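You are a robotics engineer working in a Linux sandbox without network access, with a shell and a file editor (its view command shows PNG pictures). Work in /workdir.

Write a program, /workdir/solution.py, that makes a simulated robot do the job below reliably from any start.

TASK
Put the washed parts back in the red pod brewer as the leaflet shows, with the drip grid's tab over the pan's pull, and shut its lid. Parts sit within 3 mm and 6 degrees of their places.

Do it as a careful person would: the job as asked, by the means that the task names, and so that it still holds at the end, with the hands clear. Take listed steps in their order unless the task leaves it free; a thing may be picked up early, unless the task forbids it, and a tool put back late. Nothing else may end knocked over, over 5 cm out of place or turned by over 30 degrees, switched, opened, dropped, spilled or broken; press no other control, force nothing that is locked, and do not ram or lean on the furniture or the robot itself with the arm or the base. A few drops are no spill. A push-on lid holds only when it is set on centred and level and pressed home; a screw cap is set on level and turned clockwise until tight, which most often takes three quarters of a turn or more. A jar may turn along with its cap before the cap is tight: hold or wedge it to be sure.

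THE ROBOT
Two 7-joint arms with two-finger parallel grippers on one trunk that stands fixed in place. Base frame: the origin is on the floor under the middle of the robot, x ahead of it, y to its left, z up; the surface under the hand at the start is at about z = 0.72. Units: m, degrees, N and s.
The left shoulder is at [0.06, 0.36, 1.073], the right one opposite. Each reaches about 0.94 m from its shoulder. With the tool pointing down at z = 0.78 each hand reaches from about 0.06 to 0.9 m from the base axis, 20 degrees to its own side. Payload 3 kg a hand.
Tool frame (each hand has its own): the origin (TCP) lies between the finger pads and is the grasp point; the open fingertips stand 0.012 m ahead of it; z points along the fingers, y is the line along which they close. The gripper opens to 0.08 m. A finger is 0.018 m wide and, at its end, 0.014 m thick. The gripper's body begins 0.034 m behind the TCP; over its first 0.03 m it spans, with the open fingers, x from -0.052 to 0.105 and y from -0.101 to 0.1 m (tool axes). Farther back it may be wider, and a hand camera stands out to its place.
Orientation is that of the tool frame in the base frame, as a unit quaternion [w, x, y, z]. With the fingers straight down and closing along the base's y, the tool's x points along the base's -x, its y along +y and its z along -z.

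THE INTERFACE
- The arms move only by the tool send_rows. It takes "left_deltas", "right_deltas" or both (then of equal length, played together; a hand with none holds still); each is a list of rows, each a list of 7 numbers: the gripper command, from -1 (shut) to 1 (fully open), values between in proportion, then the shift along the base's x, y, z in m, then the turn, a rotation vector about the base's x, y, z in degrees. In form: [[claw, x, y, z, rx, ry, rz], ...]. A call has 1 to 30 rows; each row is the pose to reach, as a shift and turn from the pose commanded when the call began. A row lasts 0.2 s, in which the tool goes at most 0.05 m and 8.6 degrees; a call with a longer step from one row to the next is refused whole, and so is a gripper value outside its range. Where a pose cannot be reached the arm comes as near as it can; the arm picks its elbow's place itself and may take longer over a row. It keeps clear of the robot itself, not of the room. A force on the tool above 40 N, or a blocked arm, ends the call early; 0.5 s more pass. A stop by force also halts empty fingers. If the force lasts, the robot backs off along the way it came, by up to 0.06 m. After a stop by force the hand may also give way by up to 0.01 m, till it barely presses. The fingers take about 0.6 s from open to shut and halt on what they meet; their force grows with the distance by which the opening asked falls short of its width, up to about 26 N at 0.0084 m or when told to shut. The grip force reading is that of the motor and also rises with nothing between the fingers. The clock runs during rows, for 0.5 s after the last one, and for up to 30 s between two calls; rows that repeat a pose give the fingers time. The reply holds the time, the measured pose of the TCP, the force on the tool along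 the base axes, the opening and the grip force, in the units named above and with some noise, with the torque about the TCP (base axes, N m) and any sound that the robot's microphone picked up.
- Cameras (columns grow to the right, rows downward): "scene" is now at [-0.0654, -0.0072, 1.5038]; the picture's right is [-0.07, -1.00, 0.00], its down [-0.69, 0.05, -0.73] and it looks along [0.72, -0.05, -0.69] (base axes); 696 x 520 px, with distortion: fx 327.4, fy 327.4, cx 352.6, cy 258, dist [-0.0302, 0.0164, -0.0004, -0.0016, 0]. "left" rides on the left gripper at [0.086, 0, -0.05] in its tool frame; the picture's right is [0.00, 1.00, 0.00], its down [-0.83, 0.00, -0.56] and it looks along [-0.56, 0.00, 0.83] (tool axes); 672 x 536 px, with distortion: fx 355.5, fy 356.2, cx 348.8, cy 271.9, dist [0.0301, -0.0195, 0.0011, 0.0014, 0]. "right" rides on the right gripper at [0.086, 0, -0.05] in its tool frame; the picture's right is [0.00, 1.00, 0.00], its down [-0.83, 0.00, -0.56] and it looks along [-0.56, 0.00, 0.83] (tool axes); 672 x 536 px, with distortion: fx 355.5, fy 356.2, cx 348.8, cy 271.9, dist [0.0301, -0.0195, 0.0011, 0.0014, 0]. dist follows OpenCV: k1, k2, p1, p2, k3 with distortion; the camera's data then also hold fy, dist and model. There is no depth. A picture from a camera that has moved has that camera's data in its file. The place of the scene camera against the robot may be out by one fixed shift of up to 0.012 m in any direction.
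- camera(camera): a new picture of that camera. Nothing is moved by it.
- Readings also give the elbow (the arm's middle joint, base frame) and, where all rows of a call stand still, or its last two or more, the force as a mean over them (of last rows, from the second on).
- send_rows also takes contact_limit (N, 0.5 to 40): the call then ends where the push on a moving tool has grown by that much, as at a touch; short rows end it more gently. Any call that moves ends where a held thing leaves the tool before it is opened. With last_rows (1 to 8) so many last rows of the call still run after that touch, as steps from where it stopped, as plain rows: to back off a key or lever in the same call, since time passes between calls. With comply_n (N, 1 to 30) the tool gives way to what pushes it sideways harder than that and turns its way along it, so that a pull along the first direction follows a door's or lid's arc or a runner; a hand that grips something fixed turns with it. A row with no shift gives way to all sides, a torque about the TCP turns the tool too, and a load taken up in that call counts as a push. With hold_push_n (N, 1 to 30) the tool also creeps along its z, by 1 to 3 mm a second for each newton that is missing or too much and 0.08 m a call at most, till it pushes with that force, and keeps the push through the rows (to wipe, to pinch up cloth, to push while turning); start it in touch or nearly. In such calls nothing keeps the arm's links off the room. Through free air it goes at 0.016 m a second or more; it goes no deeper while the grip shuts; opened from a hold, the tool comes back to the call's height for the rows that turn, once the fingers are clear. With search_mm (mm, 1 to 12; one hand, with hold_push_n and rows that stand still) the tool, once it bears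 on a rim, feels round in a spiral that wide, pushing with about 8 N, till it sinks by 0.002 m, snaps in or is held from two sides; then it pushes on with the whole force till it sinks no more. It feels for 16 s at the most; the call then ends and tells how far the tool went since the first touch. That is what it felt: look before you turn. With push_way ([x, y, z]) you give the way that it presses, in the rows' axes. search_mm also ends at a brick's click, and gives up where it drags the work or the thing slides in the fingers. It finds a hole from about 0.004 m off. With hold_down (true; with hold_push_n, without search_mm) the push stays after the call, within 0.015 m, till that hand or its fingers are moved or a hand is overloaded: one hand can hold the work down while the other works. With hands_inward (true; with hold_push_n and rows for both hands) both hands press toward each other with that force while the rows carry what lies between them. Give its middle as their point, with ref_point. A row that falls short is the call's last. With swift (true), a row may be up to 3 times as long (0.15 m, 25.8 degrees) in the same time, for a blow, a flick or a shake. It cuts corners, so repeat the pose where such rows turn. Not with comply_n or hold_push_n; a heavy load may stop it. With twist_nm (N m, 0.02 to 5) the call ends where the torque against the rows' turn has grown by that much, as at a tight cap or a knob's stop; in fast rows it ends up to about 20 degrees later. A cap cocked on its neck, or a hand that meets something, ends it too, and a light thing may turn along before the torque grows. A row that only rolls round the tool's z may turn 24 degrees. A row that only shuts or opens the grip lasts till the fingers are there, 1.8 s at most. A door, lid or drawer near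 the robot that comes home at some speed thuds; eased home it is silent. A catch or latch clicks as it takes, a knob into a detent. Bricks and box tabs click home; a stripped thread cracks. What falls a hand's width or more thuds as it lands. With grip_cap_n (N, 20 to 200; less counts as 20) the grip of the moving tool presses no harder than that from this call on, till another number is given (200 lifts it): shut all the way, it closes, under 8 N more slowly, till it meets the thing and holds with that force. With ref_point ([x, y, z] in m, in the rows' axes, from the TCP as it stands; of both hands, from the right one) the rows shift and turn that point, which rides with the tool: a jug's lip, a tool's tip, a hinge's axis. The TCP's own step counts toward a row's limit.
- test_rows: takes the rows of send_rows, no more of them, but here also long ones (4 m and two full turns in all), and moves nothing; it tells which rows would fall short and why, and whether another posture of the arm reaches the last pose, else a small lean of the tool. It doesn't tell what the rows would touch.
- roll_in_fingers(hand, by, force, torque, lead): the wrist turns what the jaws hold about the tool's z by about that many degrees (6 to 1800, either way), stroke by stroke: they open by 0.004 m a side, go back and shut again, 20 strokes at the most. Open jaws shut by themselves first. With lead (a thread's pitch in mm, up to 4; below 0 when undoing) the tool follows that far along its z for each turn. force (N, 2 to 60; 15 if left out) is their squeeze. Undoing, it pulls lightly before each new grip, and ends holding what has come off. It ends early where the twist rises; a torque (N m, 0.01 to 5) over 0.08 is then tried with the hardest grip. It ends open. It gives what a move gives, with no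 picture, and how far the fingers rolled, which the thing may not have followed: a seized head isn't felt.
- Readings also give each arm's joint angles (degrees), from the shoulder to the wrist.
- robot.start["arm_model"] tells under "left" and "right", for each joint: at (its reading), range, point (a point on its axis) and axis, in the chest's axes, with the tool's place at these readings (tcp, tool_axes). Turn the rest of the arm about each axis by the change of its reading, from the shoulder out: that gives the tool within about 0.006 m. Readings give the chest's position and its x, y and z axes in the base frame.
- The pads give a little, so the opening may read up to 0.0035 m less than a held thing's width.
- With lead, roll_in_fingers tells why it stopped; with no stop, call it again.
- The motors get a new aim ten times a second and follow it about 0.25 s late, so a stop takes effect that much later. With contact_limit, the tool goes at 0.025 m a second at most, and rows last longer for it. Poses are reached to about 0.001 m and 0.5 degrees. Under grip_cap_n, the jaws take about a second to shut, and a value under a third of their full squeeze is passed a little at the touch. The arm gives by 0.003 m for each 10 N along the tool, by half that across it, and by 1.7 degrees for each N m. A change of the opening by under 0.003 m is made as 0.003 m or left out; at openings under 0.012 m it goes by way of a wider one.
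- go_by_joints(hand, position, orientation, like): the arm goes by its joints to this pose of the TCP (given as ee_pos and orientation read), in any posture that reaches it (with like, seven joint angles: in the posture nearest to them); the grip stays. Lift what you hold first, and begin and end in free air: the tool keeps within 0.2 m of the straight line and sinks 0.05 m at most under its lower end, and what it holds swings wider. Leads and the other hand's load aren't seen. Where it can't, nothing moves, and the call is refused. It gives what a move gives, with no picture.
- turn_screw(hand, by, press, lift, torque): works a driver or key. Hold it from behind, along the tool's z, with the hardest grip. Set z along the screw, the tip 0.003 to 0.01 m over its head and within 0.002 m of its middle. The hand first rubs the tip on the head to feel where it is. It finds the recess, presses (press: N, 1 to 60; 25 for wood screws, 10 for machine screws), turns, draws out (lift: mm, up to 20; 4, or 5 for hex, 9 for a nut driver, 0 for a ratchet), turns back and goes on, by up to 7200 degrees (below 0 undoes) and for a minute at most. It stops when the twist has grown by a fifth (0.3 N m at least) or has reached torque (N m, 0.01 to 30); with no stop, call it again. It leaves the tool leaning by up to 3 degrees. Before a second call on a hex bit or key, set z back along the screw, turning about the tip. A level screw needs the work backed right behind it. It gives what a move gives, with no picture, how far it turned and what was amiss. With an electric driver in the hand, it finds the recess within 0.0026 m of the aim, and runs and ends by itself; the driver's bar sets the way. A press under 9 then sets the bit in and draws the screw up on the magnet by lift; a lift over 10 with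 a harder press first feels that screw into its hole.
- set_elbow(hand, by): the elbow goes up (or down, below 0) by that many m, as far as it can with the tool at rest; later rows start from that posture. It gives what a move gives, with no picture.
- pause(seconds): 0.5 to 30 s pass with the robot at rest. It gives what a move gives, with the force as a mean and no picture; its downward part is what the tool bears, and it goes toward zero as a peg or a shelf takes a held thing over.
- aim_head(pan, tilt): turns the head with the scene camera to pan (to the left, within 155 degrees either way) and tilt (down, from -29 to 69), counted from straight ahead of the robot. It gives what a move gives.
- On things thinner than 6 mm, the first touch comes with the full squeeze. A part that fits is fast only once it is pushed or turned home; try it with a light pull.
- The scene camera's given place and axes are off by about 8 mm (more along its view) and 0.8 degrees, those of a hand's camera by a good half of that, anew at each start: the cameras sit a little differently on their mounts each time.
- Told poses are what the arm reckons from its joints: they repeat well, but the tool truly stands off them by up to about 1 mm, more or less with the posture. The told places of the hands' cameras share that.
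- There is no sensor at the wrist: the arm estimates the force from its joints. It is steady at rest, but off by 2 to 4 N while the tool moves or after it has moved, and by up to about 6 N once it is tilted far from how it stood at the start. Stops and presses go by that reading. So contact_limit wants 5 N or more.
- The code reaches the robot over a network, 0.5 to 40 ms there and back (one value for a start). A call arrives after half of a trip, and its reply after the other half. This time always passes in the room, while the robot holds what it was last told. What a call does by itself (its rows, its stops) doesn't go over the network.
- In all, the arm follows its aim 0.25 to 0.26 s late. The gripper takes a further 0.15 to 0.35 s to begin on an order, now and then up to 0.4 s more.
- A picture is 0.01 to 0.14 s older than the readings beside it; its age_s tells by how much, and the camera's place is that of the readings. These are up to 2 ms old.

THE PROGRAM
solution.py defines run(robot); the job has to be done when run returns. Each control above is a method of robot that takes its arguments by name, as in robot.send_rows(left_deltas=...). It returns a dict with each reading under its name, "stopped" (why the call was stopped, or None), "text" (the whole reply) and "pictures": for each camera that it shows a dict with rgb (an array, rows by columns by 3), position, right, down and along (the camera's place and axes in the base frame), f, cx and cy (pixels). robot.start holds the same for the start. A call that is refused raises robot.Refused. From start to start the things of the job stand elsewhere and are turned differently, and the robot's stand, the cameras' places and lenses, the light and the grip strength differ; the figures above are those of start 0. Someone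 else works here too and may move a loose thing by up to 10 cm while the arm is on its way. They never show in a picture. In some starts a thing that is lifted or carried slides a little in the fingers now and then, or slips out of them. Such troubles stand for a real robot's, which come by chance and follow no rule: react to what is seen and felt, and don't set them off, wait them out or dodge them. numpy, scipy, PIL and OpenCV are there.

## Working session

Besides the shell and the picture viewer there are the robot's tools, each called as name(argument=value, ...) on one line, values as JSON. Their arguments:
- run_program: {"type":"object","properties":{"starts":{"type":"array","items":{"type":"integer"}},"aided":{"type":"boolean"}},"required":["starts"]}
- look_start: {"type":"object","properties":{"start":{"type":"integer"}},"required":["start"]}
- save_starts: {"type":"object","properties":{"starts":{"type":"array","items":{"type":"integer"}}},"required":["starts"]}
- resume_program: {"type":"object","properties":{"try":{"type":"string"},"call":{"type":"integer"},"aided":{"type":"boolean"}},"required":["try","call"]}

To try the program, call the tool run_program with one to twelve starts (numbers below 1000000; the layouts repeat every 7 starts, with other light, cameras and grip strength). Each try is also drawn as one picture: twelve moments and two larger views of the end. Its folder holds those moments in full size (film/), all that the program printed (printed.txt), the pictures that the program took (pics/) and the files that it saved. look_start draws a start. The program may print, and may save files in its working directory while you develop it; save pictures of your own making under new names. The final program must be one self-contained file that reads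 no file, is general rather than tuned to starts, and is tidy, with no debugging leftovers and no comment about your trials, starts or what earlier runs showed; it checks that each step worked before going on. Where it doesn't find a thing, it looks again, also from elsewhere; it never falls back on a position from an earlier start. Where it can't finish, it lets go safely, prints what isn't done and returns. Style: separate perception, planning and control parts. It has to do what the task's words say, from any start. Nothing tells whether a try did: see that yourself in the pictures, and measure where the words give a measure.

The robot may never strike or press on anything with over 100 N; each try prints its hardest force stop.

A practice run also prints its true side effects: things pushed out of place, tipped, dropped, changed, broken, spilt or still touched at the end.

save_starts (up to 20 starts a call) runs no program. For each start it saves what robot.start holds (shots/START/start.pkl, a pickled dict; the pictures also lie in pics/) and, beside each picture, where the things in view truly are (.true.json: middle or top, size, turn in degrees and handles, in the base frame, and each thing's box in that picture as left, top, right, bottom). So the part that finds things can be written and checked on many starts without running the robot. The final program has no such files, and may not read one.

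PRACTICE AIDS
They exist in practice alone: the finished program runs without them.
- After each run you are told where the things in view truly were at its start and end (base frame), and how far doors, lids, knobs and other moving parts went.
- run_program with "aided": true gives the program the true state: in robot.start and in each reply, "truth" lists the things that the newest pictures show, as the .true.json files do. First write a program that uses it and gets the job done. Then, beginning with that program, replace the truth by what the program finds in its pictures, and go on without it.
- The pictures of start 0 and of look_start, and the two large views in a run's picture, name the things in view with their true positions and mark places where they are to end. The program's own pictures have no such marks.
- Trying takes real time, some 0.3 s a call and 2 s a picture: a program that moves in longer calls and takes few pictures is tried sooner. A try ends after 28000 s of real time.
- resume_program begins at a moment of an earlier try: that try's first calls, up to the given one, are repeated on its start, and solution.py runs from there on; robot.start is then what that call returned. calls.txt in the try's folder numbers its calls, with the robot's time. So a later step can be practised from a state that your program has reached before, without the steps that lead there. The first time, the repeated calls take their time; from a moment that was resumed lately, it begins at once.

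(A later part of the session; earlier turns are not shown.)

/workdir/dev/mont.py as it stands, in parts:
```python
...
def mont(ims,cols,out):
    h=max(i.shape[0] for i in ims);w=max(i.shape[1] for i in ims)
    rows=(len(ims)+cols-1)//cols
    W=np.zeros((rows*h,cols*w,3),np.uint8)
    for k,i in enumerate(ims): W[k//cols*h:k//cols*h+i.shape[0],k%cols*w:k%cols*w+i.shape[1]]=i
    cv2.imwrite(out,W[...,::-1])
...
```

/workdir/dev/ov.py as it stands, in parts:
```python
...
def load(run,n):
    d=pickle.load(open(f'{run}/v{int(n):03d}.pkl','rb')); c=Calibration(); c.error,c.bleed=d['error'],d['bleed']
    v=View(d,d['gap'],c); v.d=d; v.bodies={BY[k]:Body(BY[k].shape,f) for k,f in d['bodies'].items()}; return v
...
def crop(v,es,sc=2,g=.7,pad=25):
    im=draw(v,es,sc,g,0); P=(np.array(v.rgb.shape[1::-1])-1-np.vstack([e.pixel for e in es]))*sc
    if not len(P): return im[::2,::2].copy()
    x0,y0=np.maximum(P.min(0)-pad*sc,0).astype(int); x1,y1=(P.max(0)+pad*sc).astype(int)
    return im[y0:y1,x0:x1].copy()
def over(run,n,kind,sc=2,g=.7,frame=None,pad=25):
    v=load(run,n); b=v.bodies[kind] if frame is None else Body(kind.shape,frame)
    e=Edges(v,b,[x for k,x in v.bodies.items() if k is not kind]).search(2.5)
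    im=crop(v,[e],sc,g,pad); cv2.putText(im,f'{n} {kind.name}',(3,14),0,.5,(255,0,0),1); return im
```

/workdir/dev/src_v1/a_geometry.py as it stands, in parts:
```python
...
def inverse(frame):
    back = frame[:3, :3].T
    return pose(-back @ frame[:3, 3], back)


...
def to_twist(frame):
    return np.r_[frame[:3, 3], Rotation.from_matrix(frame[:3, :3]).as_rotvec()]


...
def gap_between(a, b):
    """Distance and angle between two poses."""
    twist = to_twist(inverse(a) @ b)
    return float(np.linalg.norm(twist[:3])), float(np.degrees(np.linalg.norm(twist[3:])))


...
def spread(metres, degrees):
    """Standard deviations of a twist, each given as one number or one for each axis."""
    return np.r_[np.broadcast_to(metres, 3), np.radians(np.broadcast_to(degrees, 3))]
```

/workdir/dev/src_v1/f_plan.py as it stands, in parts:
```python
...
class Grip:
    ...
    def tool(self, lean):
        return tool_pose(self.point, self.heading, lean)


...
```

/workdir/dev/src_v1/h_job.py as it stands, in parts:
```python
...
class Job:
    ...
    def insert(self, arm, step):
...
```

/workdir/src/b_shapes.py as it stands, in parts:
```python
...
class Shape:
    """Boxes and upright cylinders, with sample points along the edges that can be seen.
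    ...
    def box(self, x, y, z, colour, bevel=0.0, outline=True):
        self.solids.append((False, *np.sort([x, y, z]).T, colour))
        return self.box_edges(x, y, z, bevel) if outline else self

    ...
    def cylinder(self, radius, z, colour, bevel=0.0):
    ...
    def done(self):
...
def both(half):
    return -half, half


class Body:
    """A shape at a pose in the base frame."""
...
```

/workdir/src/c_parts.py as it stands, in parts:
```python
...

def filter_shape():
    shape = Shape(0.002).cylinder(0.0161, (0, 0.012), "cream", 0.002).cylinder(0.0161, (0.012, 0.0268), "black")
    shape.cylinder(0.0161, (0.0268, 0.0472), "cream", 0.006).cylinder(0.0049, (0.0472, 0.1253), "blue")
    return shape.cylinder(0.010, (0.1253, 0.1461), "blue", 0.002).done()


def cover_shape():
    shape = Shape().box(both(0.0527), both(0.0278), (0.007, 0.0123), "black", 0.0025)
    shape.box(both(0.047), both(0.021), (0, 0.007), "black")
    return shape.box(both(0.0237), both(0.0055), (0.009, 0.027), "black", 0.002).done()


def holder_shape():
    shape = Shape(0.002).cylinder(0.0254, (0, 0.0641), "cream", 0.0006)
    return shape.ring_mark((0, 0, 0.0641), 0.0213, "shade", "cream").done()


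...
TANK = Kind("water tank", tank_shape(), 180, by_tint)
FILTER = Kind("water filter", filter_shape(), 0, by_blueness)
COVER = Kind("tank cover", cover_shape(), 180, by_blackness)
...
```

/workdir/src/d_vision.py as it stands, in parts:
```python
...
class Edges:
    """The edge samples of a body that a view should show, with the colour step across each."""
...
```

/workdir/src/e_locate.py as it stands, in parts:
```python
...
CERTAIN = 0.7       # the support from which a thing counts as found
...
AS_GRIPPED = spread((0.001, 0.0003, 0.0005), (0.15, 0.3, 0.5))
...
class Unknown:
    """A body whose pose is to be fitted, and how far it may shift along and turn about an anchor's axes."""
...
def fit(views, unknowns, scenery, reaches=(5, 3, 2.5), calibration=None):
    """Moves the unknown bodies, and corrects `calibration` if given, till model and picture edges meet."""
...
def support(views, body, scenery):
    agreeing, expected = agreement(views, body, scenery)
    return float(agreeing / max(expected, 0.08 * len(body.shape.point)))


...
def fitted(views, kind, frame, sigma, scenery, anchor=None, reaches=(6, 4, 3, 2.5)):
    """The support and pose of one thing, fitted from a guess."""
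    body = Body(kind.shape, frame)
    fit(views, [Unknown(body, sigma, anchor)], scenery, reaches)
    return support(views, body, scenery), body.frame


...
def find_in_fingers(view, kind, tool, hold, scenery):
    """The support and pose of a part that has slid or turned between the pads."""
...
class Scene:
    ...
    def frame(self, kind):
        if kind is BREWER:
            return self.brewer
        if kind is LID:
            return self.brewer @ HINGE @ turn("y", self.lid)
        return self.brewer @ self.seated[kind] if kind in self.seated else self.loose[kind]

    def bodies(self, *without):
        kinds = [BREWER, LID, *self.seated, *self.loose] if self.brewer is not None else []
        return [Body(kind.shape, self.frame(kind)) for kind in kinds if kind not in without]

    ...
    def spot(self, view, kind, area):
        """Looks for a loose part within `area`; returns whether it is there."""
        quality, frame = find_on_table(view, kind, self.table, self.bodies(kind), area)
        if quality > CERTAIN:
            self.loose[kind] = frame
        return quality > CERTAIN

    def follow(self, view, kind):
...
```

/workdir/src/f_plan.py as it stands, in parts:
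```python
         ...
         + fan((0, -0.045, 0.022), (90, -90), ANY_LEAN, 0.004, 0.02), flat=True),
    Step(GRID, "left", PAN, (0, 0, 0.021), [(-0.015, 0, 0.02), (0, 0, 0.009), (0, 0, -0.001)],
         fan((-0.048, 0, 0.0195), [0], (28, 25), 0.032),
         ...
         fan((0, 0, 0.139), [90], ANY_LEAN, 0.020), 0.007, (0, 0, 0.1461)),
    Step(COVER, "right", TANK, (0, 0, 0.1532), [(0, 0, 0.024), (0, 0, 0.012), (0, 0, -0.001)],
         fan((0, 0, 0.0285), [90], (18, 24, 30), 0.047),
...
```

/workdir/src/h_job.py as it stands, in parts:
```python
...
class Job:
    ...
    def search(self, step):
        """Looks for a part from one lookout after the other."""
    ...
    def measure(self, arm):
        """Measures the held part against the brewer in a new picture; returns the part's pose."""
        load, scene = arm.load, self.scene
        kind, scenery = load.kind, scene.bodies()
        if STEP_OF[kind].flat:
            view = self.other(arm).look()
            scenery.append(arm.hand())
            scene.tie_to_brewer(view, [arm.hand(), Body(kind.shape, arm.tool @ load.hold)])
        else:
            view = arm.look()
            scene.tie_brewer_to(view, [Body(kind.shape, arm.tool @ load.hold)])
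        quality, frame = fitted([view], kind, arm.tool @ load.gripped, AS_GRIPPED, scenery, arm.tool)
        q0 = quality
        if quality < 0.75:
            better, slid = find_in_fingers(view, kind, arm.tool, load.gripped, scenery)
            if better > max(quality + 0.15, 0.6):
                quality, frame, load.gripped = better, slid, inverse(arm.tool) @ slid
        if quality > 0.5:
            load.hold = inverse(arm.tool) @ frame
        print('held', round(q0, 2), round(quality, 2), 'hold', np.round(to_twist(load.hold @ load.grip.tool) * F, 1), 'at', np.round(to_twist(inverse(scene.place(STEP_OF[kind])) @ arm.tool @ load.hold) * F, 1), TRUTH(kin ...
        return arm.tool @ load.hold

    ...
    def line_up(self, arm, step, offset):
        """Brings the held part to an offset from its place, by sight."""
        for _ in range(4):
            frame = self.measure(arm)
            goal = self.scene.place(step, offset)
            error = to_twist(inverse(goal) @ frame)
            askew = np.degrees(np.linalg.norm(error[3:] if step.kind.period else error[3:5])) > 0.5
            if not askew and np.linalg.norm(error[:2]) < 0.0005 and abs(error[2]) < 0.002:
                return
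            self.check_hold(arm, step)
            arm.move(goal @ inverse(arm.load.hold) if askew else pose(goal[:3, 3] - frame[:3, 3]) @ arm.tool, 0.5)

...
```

View /workdir/dev/m.png

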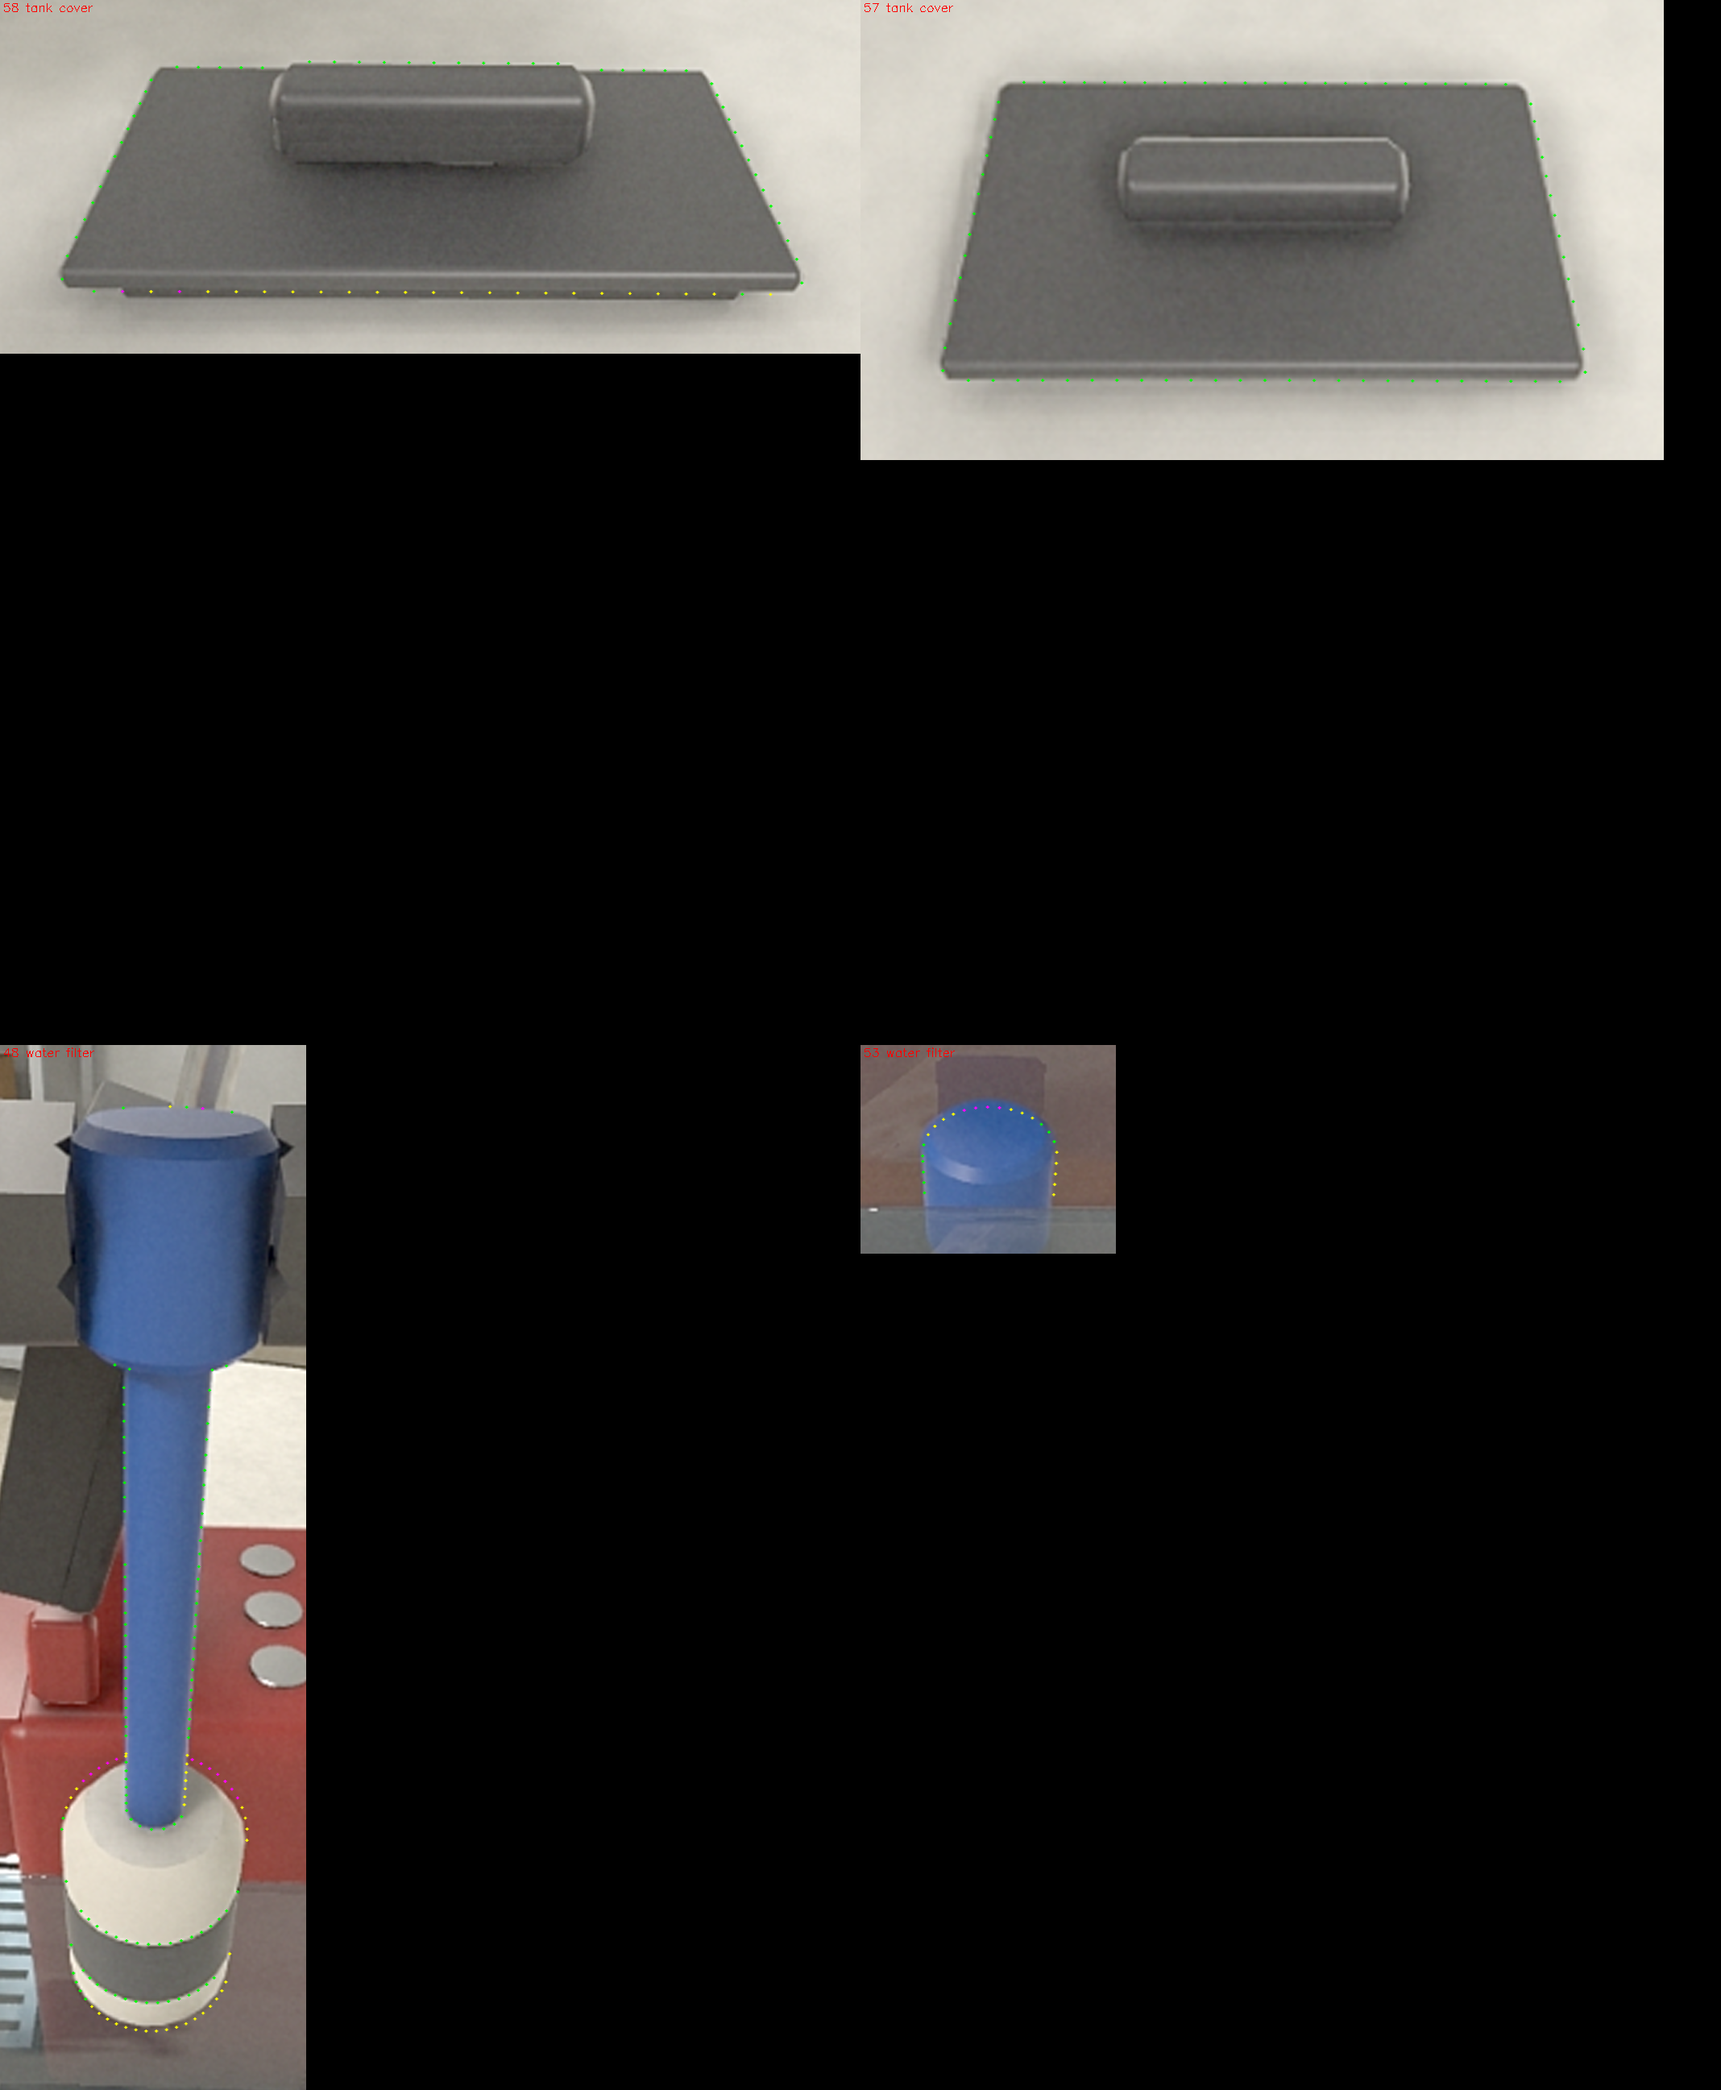

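```bash
cd /workdir && cat > dev/dims.py <<'E'
import sys; sys.path.insert(0,'/workdir/dev')
from ov import *
def optimise(mk,p,groups,kind,fixed=(),steps=(1,.5,.25),names=None,sc=2):
    """groups: (views, frame, sigma, anchor)"""
    def ev(p,show=False):
        s=mk(p/1e3); c=0;n=0; ims=[]
        for vs,fr,sg,anchor in groups:
            scn=[b for k,b in vs[0].bodies.items() if k is not kind]
            b=Body(s,fr.copy()); fit(vs,[Unknown(b,sg,anchor)],scn,(4,2.5))
            es=[Edges(v,b,scn).search(2.5) for v in vs]
            o=np.concatenate([np.where(e.found,e.offset,3) for e in es]); c+=np.sum(np.log(1+(o/.4)**2)); n+=len(o)
            if show: print(to_twist(inverse(fr)@b.frame)*F,[round(support([v],b,scn),2) for v in vs]); ims.extend(crop(v,[e],sc,.6,15) for v,e in zip(vs,es) if len(e))
        return (c/n,ims) if show else c/n
    p=np.array(p,float); best=ev(p); print(best)
    for st in steps:
        for it in range(2):
            for i in range(len(p)):
                if i in fixed: continue
                for d in (st,-st):
                    q=p.copy(); q[i]+=d
                    if q[i]<0: continue
                    c=ev(q)
                    if c<best: best,p=c,q; break
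        print(p,best)
    return p,ev(p,True)[1]
E
cat > dev/t1.py <<'E'
import sys; sys.path.insert(0,'/workdir/dev')
from dims import *
run='/workdir/runs/012_start0'
V={n:load(run,n) for n in (54,55,56,57,58,60,61)}
print(V[57].d['truth']['tank cover'])
def mk(p):
    hx,hy,z0,z1,b,px,py,gx,gy,top,gb=p
    s=Shape().box(both(hx),both(hy),(z0,z1),'black',b)
    s.box(both(px),both(py),(0,z0),'black')
    return s.box(both(gx),both(gy),(z1-.003,top),'black',gb).done()
fr=V[57].bodies[COVER].frame.copy(); fr[2,3]=.72
p,ims=optimise(mk,[52.7,27.8,7,12.3,2,47.5,22.5,23.7,5.5,27,2],[(list(V.values()),fr,spread((.003,.003,.00003),(.01,.01,3)),None)],COVER)
mont(ims,3,'/workdir/dev/m.png')
E
python3 dev/t1.py
```

```text
{'name': 'tank cover', 'centre': [0.784, -0.245, 0.733], 'size': [0.056, 0.106, 0.027], 'yaw': 18.0, 'tilt': 0, 'foot_top_z': [0.72, 0.747]}
0.9312935635099732
[52.7 27.8  8.  12.3  2.  48.5 23.5 23.7  5.5 27.   2. ] 0.91888868243938
[52.7 27.8  8.  12.3  2.  48.5 23.5 23.7  5.5 27.   1.5] 0.8919188880503266
[52.7  27.8   7.75 12.3   2.   48.5  23.5  23.7   5.5  27.    1.75] 0.8839149963528578
[-0.47  0.09 -0.    0.    0.    0.02] [1.0, 0.62, 1.0, 1.0, 0.65, 1.0, 0.62]
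```

View /workdir/dev/m.png

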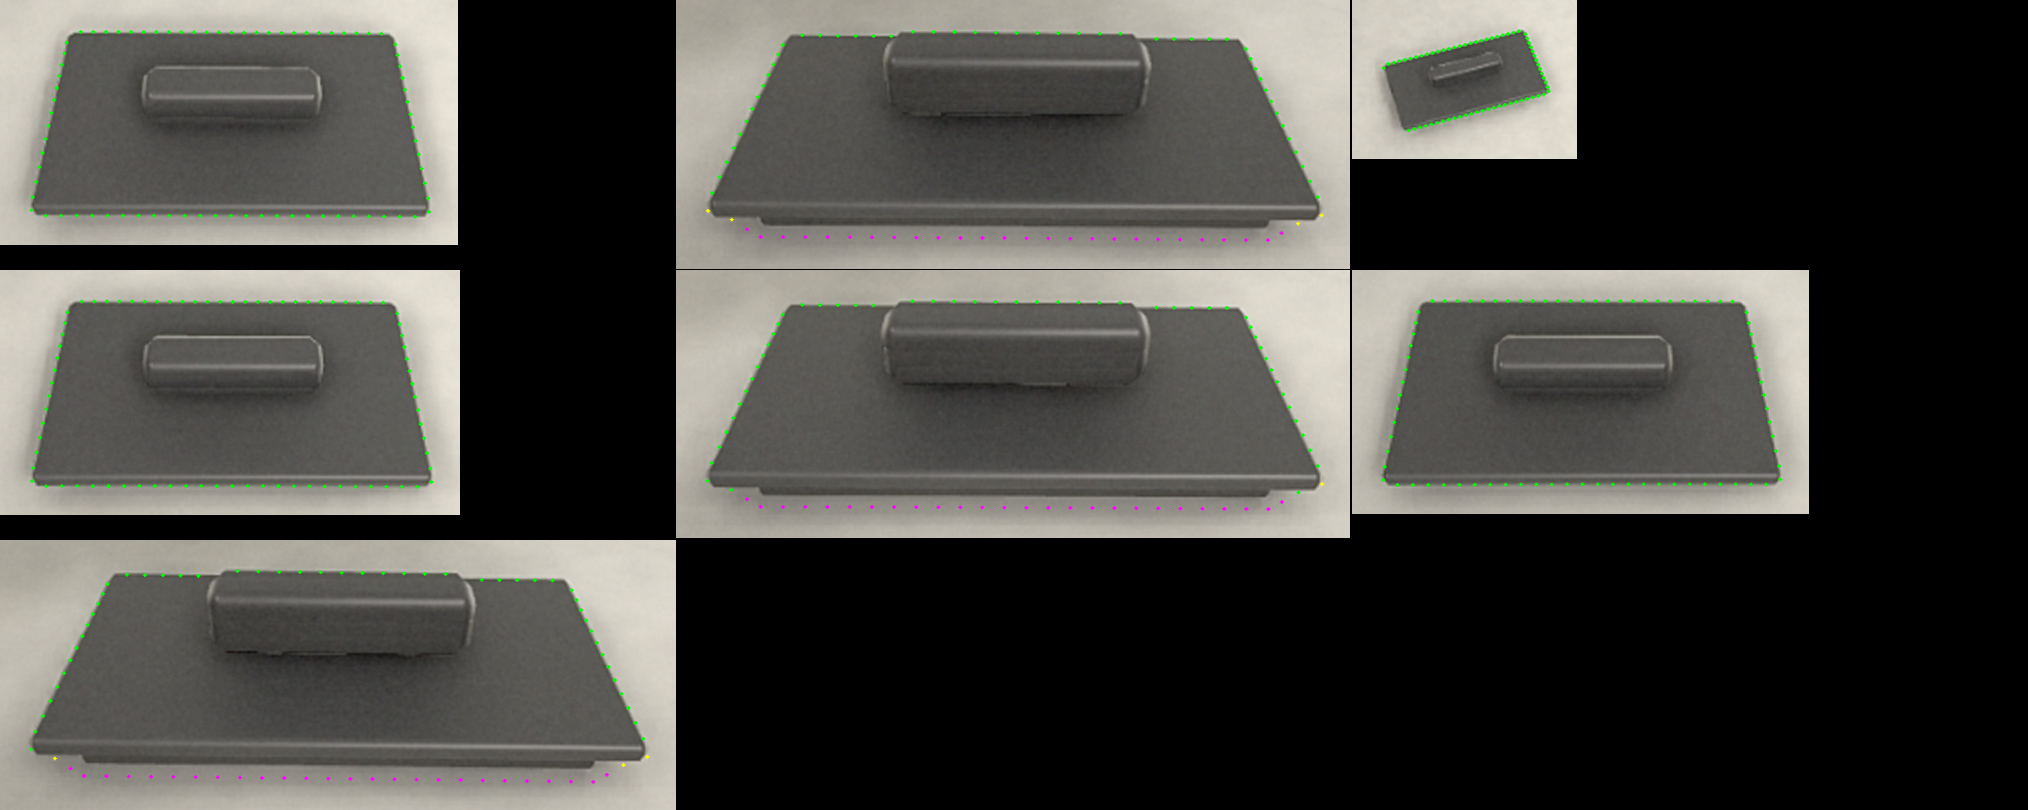

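```bash
cd /workdir && cat > dev/t1.py <<'E'
import sys; sys.path.insert(0,'/workdir/dev')
from dims import *
run='/workdir/runs/012_start0'
V={n:load(run,n) for n in (54,55,56,57,58,60,61)}
def mk(p):
    hx,hy,z0,z1,b,px,py,gx,gy,top,gb,pb=p
    s=Shape().box(both(hx),both(hy),(z0,z1),'black',b)
    s.box(both(px),both(py),(0,z0+.002),'black',pb)
    return s.box(both(gx),both(gy),(z1-.003,top),'black',gb).done()
fr=V[57].bodies[COVER].frame.copy(); fr[2,3]=.72
p,ims=optimise(mk,[52.7,27.8,8,12.3,1.5,47.5,22,23.7,5.5,27,2,1.5],[(list(V.values()),fr,spread((.003,.003,.00003),(.01,.01,3)),None)],COVER,steps=(.5,.25))
ims=[ims[1],ims[4]]
V={n:load(run,n) for n in range(42,54)}
for n,v in V.items(): print(n,v.d['load'],v.d['truth'].get('water filter'))
mont(ims,1,'/workdir/dev/m.png')
E
python3 dev/t1.py
```

```text
0.7951628104455618
[52.7 27.8  8.  11.8  1.5 48.5 22.  24.7  5.5 27.   2.   2. ] 0.4111812672775929
[52.7  27.8   7.75 11.8   1.5  48.75 22.   24.95  5.5  27.    2.    2.  ] 0.3876464695816178
[-0.46  0.25  0.01  0.    0.    0.02] [1.0, 0.95, 1.0, 0.99, 0.95, 1.0, 0.84]
42 water tank {'name': 'water filter', 'centre': [0.627, -0.216, 0.793], 'size': [0.032, 0.032, 0.146], 'yaw': -94.0, 'tilt': 0, 'foot_top_z': [0.72, 0.866]}
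43 water tank {'name': 'water filter', 'centre': [0.627, -0.216, 0.793], 'size': [0.032, 0.032, 0.146], 'yaw': -94.0, 'tilt': 0, 'foot_top_z': [0.72, 0.866]}
44 None {'name': 'water filter', 'centre': [0.627, -0.216, 0.793], 'size': [0.032, 0.032, 0.146], 'yaw': -94.0, 'tilt': 0, 'foot_top_z': [0.72, 0.866]}
45 None {'name': 'water filter', 'centre': [0.627, -0.216, 0.793], 'size': [0.032, 0.032, 0.146], 'yaw': -94.0, 'tilt': 0, 'foot_top_z': [0.72, 0.866]}
46 None {'name': 'water filter', 'centre': [0.627, -0.216, 0.793], 'size': [0.032, 0.032, 0.146], 'yaw': -94.0, 'tilt': 0, 'foot_top_z': [0.72, 0.866]}
47 water filter {'name': 'water filter', 'centre': [0.765, -0.089, 0.988], 'size': [0.032, 0.032, 0.146], 'yaw': -36.0, 'tilt': 1, 'foot_top_z': [0.914, 1.061]}
48 water filter {'name': 'water filter', 'centre': [0.766, -0.088, 0.975], 'size': [0.032, 0.032, 0.146], 'yaw': -34.0, 'tilt': 1, 'foot_top_z': [0.901, 1.048]}
49 water filter {'name': 'water filter', 'centre': [0.767, -0.089, 0.98], 'size': [0.032, 0.032, 0.146], 'yaw': -36.0, 'tilt': 2, 'foot_top_z': [0.906, 1.054]}
50 water filter {'name': 'water filter', 'centre': [0.766, -0.089, 0.979], 'size': [0.032, 0.032, 0.146], 'yaw': -36.0, 'tilt': 2, 'foot_top_z': [0.905, 1.053]}
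51 water filter {'name': 'water filter', 'centre': [0.767, -0.089, 0.873], 'size': [0.032, 0.032, 0.146], 'yaw': -36.0, 'tilt': 2, 'foot_top_z': [0.799, 0.947]}
52 water filter {'name': 'water filter', 'centre': [0.766, -0.088, 0.817], 'size': [0.032, 0.032, 0.146], 'yaw': -36.0, 'tilt': 2, 'foot_top_z': [0.743, 0.89]}
53 None {'name': 'water filter', 'centre': [0.767, -0.088, 0.809], 'size': [0.032, 0.032, 0.146], 'yaw': -36.0, 'tilt': 1, 'foot_top_z': [0.736, 0.882]}
```

View /workdir/dev/m.png

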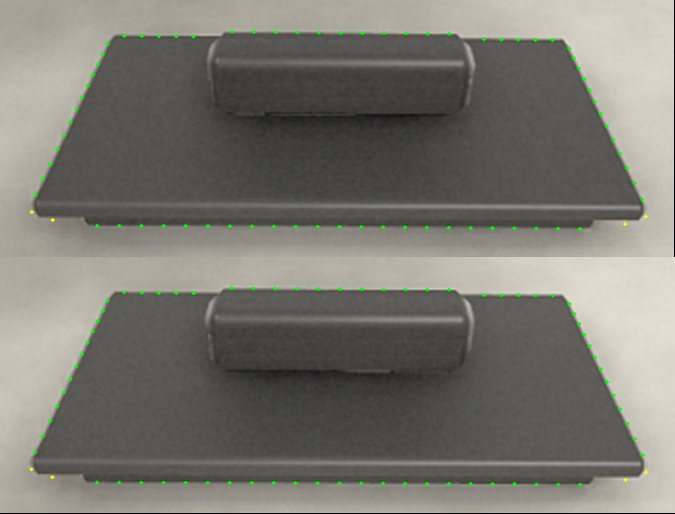

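```bash
cd /workdir && python3 - <<'E'
import re
s=open('src/c_parts.py').read()
old=s[s.index('def cover_shape'):s.index('def holder_shape')]
s=s.replace(old,'''def cover_shape():
    shape = Shape().box(both(0.0527), both(0.0278), (0.008, 0.0118), "black", 0.0015)
    shape.box(both(0.048), both(0.022), (0, 0.010), "black", 0.002)
    return shape.box(both(0.0237), both(0.0055), (0.009, 0.027), "black", 0.002).done()


''')
open('src/c_parts.py','w').write(s)
E
cat > dev/t1.py <<'E'
import sys; sys.path.insert(0,'/workdir/dev')
from dims import *
run='/workdir/runs/012_start0'
V={n:load(run,n) for n in (44,45,46,47,48,49,50)}
def mk(p):
    R,z1,z2,z3,z4,r2,rs,z5,rk,top,b0,b1,b2,bk=p
    s=Shape(0.002).cylinder(R,(0,z1),'cream',b0).cylinder(R,(z1,z2),'black').cylinder(R,(z2,z3),'cream',b1)
    s.cylinder(r2,(z3-.004,z4),'cream',b2).cylinder(rs,(z4,z5),'blue')
    return s.cylinder(rk,(z5,top),'blue',bk).done()
fr=V[46].bodies[FILTER].frame.copy(); fr[2,3]=.72
G=[([V[44],V[45],V[46]],fr,spread((.003,.003,.00003),(.01,.01,.01)),None)]
hold=inverse(V[47].tool)@V[47].bodies[FILTER].frame
for n in (47,48,50): G.append(([V[n]],V[n].tool@hold,spread((.0005,.0003,.0001),(.3,.5,.1)),V[n].tool))
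p,ims=optimise(mk,[16.1,12,26.8,41.5,47.2,11,4.9,125.3,10,146.1,2,1,1,2],G,FILTER,steps=(1,.5,.25),fixed=(0,6,8,9))
mont(ims,6,'/workdir/dev/m.png')
E
python3 dev/t1.py
```

```text
1.0440666435574395
[ 16.1  10.   27.8  40.5  46.2  12.    4.9 125.3  10.  146.1   2.    2.    1.    2. ] 0.38343170240753793
[ 16.1  10.   27.8  40.5  46.2  11.5   4.9 125.3  10.  146.1   2.    2.    0.5   2. ] 0.37075264461037843
[ 16.1   10.    27.8   40.5   46.2   11.5    4.9  125.3   10.   146.1    1.75   2.     0.5    2.25] 0.36685781825505714
[ 0.05  1.03 -0.    0.   -0.    0.  ] [0.0, 0.97, 0.98]
[-2.16  2.58  0.34  0.7   0.78  0.19] [0.99]
[-2.16  2.63  0.29  0.76  0.79  0.19] [0.98]
[-2.15  2.64  0.28  0.77  0.79  0.19] [0.98]
```

View /workdir/dev/m.png

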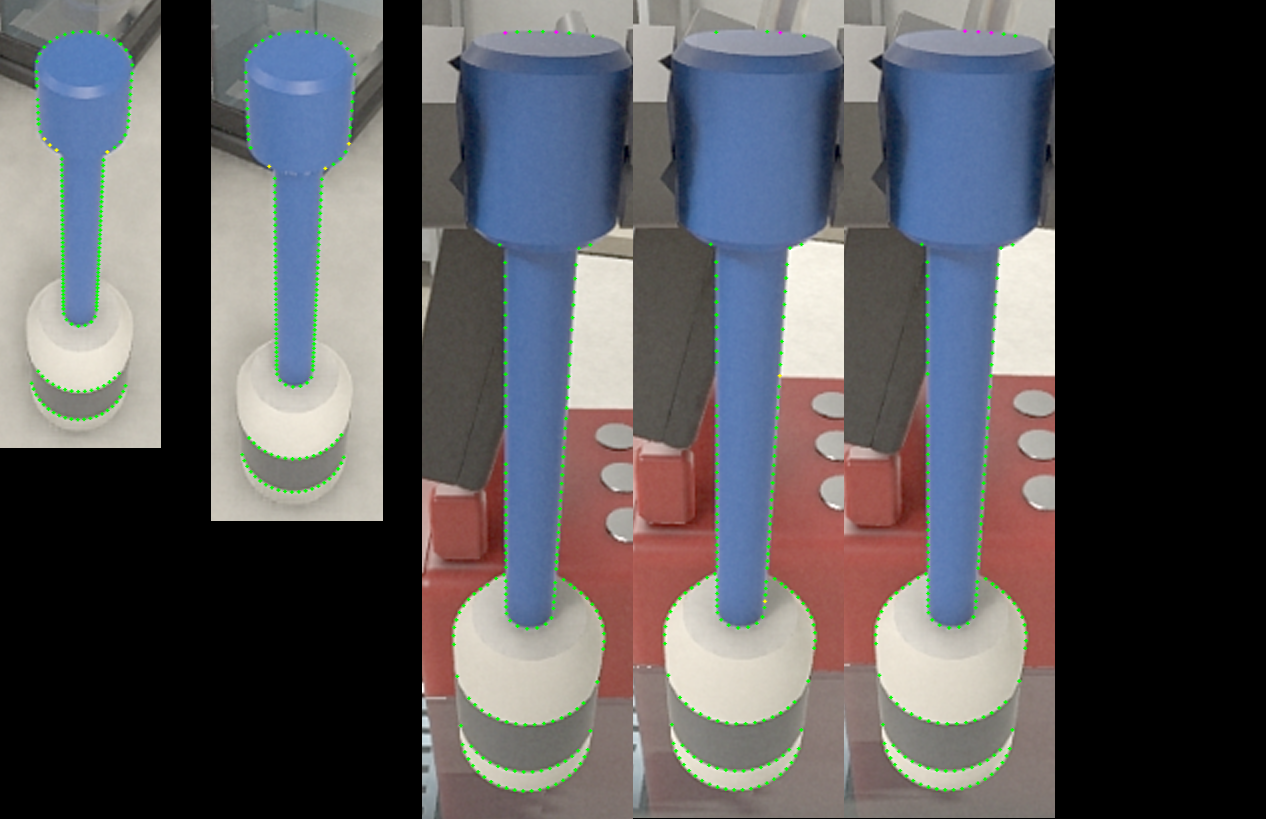

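```bash
cd /workdir && python3 - <<'E'
s=open('src/c_parts.py').read()
old=s[s.index('def filter_shape'):s.index('def cover_shape')]
s=s.replace(old,'''def filter_shape():
    shape = Shape(0.002).cylinder(0.0161, (0, 0.010), "cream", 0.0018).cylinder(0.0161, (0.010, 0.0278), "black")
    shape.cylinder(0.0161, (0.0278, 0.0405), "cream", 0.002).cylinder(0.0115, (0.0365, 0.0462), "cream", 0.0005)
    return shape.cylinder(0.0049, (0.0462, 0.1253), "blue").cylinder(0.010, (0.1253, 0.1461), "blue", 0.0022).done()


''')
open('src/c_parts.py','w').write(s)
E
sed -n 44,67p runs/012_start0/printed.txt | cut -c1-230
cat > dev/t1.py <<'E'
import sys; sys.path.insert(0,'/workdir/dev')
from ov import *
run='/workdir/runs/012_start0'
mont([over(run,n,TANK,1,.7,pad=60) for n in (33,34,35,37,38,44)],3,'/workdir/dev/m.png')
E
python3 dev/t1.py
```

```text
PLAN water tank at (0.7312,-0.4122,0.7210) yaw 9.0 tilt 0: ('water tank', 'right', 'w 0.003 heading 99 lean 15 stop', None) 0.1s
[v32 t=184] follow water tank True 0.88 [ 0.6 -0.9 -0.3  0.5]
[v33 t=185] follow water tank True 0.93 [ 0.1 -0.2  0.3  0.3]
gap 0.003 0.003
[v34 t=198] (brewer 0.71 [-0.2 -0.6 -0.3]) held 0.87 0.87 hold [-1.6  0.3  1.2 -0.   0.  -0.2] at [-0.9  1.2 30.2  0.2 -0.   0.1] ERR [ 0.4 -1.5  0.9] tilt 0.0/0
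[v35 t=199] (brewer 0.63 [ 0.1 -0.1  0. ]) held 0.84 0.84 hold [-1.7  0.3  1.3 -0.1  0.1 -0.1] at [ 0.8  0.2 17.8  0.1 -0.1 -0. ] ERR [ 0.5 -0.9  0.6] tilt 0.0/0
[v36 t=200] (brewer 0.64 [ 0.  -0.1 -0.1]) held 0.82 0.82 hold [-1.6  0.3  1.3 -0.   0.1 -0.2] at [-0.6 -0.4 18.2  0.1 -0.1  0. ] ERR [ 0.3 -0.9  0.9] tilt 0.0/0
[v37 t=201] (brewer 0.64 [ 0.1 -0.   0. ]) held 0.82 0.82 hold [-1.6  0.3  1.2 -0.   0.1 -0.2] at [-0.6 -0.4 18.2  0.1 -0.1 -0. ] ERR [ 0.4 -0.9  0.9] tilt 0.0/0
[v38 t=204] (brewer 0.59 [-0.2  0.3  0.2]) held 0.59 0.59 hold [0.8 0.2 0.5 0.1 0.3 0.3] at [ 0.7 -4.7 -0.3  0.  -0.1 -0.4] ERR [ 1.3 -4.5  0.7] tilt 0.0/0
stage [ 0.  0. -1.] False [-1.7  1.1  1.1] [ 0.4 -4.5 -0.   0.  -0.1 -0.4]
[v39 t=206] (brewer 0.63 [ 0.1  0.1 -0. ]) held 0.84 0.84 hold [-1.6  0.3  1.2 -0.1  0.1 -0.1] at [ 0.3  1.5 17.   0.2 -0.  -0. ] ERR [ 0.6 -1.6  0.9] tilt 0.0/0
[v40 t=208] (brewer 0.63 [0.  0.  0.2]) held 0.84 0.84 hold [-1.6  0.3  1.2 -0.1  0.1 -0.1] at [-0.1  0.6 17.5  0.2 -0.   0. ] ERR [ 0.4 -1.6  0.6] tilt 0.0/0
[v41 t=209] (brewer 0.63 [ 0.1 -0.2 -0.2]) held 0.84 0.84 hold [-1.7  0.3  1.3 -0.1  0.1 -0.1] at [ 0.5 -0.6 17.8  0.2 -0.  -0. ] ERR [ 0.4 -0.7  0.8] tilt 0.0/0
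[v42 t=210] (brewer 0.63 [-0.1 -0.2 -0.5]) held 0.84 0.84 hold [-1.7  0.3  1.3 -0.   0.1 -0.1] at [-0.4  0.4 18.3  0.2 -0.   0. ] ERR [ 0.3 -1.1  0.8] tilt 0.0/0
[v43 t=213] (brewer 0.6 [0.1 0.1 0.5]) held 0.46 0.46 hold [-1.7  0.3  1.3 -0.   0.1 -0.1] at [-0.3 -1.1 -0.4  0.3 -0.1  0.1] ERR [ 0.8 -1.7  0.6] tilt 0.0/0
stage [ 0.  0. -1.] False [ 0.6 -0.2 -0.3] [-0.2 -1.1  0.1  0.3 -0.1  0.1]
[v44 t=217] (brewer 0.85 [0.1 0.4 0.3]) placed water tank 0.86 [-0.  -1.2 -0.3 -0.4 -0.1 -0.2] ERR [ 0.9 -0.5  1. ] tilt 0.5/0
   flat 0.79 [-0.1 -0.7 -0.1 -0.  -0.   0. ]

PLAN water filter at (0.6274,-0.2170,0.7207) yaw -0.0 tilt 0: ('water filter', 'right', 'w 0.02 heading 45 lean 15 stop', None) 0.6s
[v45 t=223] follow water filter True 0.99 [-0.  -0.6 -0.3  0.7]
[v46 t=224] follow water filter True 0.97 [ 0.1  0.2 -0.1  0.4]
gap 0.0197 0.02
```

View /workdir/dev/m.png

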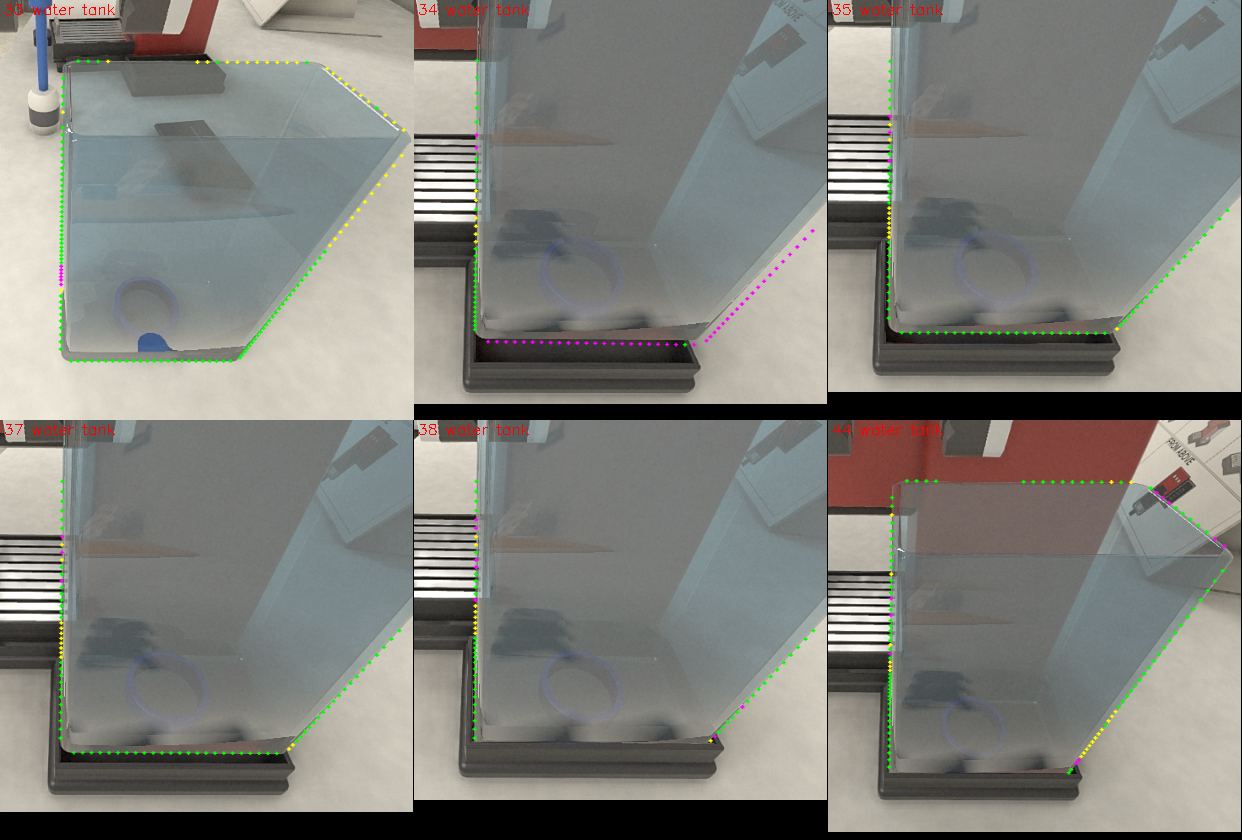

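```bash
cd /workdir && python3 - <<'E'
s=open('src/h_job.py').read()
old=s[s.index("        quality, frame = fitted([view], kind, arm.tool @ load.gripped"):s.index("        print('held'")]
s=s.replace(old,'''        kept = support([view], Body(kind.shape, arm.tool @ load.hold), scenery)
        quality, frame = fitted([view], kind, arm.tool @ load.gripped, AS_GRIPPED, scenery, arm.tool)
        q0 = quality
        if max(kept, quality) < 0.75:
            better, slid = find_in_fingers(view, kind, arm.tool, load.gripped, scenery)
            if better > max(kept + 0.15, quality + 0.15, 0.65):
                quality, frame, load.gripped = better, slid, inverse(arm.tool) @ slid
        if quality > max(kept, 0.65):
            load.hold = inverse(arm.tool) @ frame
''')
s=s.replace("print('held', round(q0, 2)","print('held', round(kept, 2), round(q0, 2)")
s=s.replace("np.linalg.norm(error[:2]) < 0.0005","np.linalg.norm(error[:2]) < 0.0007")
open('src/h_job.py','w').write(s)
s=open('src/f_plan.py').read()
s=s.replace("PAN, (0, 0, 0.021), [(-0.015, 0, 0.02), (0, 0, 0.009), (0, 0, -0.001)]","PAN, (0, 0, 0.0198), [(-0.015, 0, 0.021), (0, 0, 0.010), (0, 0, 0)]")
s=s.replace("TANK, (0, 0, 0.1532)","TANK, (0, 0, 0.1522)")
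open('src/f_plan.py','w').write(s)
s=open('src/e_locate.py').read()
s=s.replace('''        if quality > CERTAIN:
            self.loose[kind] = frame
            return True
''','''        if quality > CERTAIN or (quality > 0.55 and gap_between(frame, self.loose[kind])[0] < 0.002):
            self.loose[kind] = frame
            return True
''')
open('src/e_locate.py','w').write(s)
E
bash dev/build.sh; nproc
```

```text
2
```

run_program(starts=[0], aided=true)

```text
start 0: the program ran to its end; ended at 555 s after 311 calls; force stops 0; side effects: pb holder is still touched; picture: runs/013_start0/film.png
truly, at the start (base frame, m): red pod brewer middle [0.713, -0.042, 0.833], turned -75.0 degrees; pod holder middle [0.706, 0.12, 0.752], turned -86.0 degrees; slim water tank middle [0.731, -0.411, 0.8], turned -80.0 degrees; water filter middle [0.627, -0.216, 0.793], turned -94.0 degrees; tank cover middle [0.784, -0.245, 0.733], turned 18.0 degrees; black drip pan middle [0.634, 0.218, 0.733], turned -91.0 degrees; drip grid middle [0.854, 0.172, 0.73], turned -89.0 degrees; red pod brewer lid middle [0.733, 0.0, 0.992], turned to 105.0 degrees (shut 0.0, open 105.0)
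truly, at the end (base frame, m): red pod brewer middle [0.713, -0.042, 0.833], turned -75.0 degrees; pod holder middle [0.434, 0.404, 1.053], turned -76.0 degrees; slim water tank middle [0.767, -0.089, 0.812], turned -75.0 degrees; water filter middle [0.768, -0.089, 0.809], turned -34.0 degrees; tank cover middle [0.767, -0.088, 0.898], turned 105.0 degrees; black drip pan middle [0.64, -0.024, 0.745], turned -75.0 degrees; drip grid middle [0.652, -0.021, 0.762], turned -76.0 degrees
truly, parts that move: red pod brewer lid turns from 0 (shut) to 105 (open) degrees: 105 at the start, 105 to 105 on the way, 105 at the end
205) yaw 0.0 tilt 0: ('pod holder', 'left', 'w 0.051 heading -0 lean 15 stop', None) 0.5s
[v61 t=426] follow pod holder True 1.00 [-3.6  0.  -0.1 -0.2]
[v62 t=428] follow pod holder True 1.00 [-0.1  0.   0.1 -0.1]
gap 0.049 0.051
[v63 t=444] (brewer 0.77 [-0.1  0.  -0.2]) held 0.25 0.6 0.97 hold [-9.2  0.3  1.2 -0.3  6.4  0.3] at [ 2.9  1.2 71.2  0.6  6.5  0.1] ERR [6.1 1.9 2.3] tilt 6.4/0
TROUBLE pod holder the pod holder has turned too far in the fingers
[v64 t=451] (brewer 0.04 [-0.2 -0.3  0.3]) held 0.0 0.0 1.0 hold [-1.9  0.7  2.8  0.1  1.6 -0.1] at [  99.4  250.7 -131.2   -1.1   -4.7  -14.4] ERR [ 1.9 -0.  -0.5] tilt 4.9/7

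PLAN pod holder at (0.7044,0.2528,0.7205) yaw 0.0 tilt 0: ('pod holder', 'left', 'w 0.051 heading 0 lean 15 stop', None) 0.4s
[v65 t=461] follow pod holder True 1.00 [-0.6 -0.  -0.  -0.2]
[v66 t=463] follow pod holder True 1.00 [-0.4  0.4  0.1 -0.1]
gap 0.049 0.051
[v67 t=479] (brewer 0.78 [-0.  -0.2  0.2]) held 0.26 0.6 0.97 hold [-10.2   0.3   1.8  -0.3   6.9  -0. ] at [ 2.5  1.  70.9  0.8  6.5  0.3] ERR [5.8 1.3 2.1] tilt 6.5/0
TROUBLE pod holder the pod holder has turned too far in the fingers
[v68 t=486] (brewer 0.05 [-0.1 -0.2  0.3]) held 0.0 0.0 0.86 hold [ 0.9  0.9 -0.2  0.1 -1.5 -0.3] at [  97.9  251.6 -129.3   -1.5   -8.1  -14.4] ERR [-0.6  0.2  1.3] tilt 8.3/7

PLAN pod holder at (0.7045,0.2526,0.7205) yaw 0.0 tilt 0: ('pod holder', 'left', 'w 0.051 heading -0 lean 15 stop', None) 0.4s
[v69 t=496] follow pod holder True 1.00 [-0.1 -0.2 -0.  -0.2]
[v70 t=498] follow pod holder True 1.00 [-0.1  0.2 -0.2 -0.1]
gap 0.0492 0.051
[v71 t=514] (brewer 0.82 [-0.1 -0.1  0.1]) held 0.07 0.49 0.97 hold [-9.4  0.1 -1.9 -0.4  5.4  0.2] at [ 1.9 -0.9 73.1  0.2  6.1 -0. ] ERR [5.3 1.5 3.4] tilt 6.0/1
TROUBLE pod holder the pod holder has turned too far in the fingers
[v72 t=521] (brewer 0.04 [-0.1 -0.1  0.1]) held 0.0 0.0 0.0 hold [-9.4  0.1 -1.9 -0.4  5.4  0.2] at [ 100.4  251.9 -127.4    0.2    0.1  -14.3] ERR [ 5.3 -0.2  3.7] tilt 0.0/6

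PLAN pod holder at (0.7044,0.2525,0.7205) yaw 0.0 tilt 0: ('pod holder', 'left', 'w 0.051 heading -0 lean 15 stop', None) 0.4s
[v73 t=530] follow pod holder True 1.00 [ 0.4 -0.3 -0.1 -0.2]
[v74 t=532] follow pod holder True 1.00 [-0.1  0.3  0.1 -0.1]
gap 0.049 0.051
[v75 t=548] (brewer 0.78 [ 0.   0.2 -0.1]) held 0.31 0.6 0.97 hold [-10.2   0.3   0.8  -0.5   6.9  -0.2] at [ 3.3  0.4 70.9  0.8  6.7 -0.2] ERR [5.8 1.1 2.1] tilt 6.6/0
TROUBLE pod holder the pod holder has turned too far in the fingers
```

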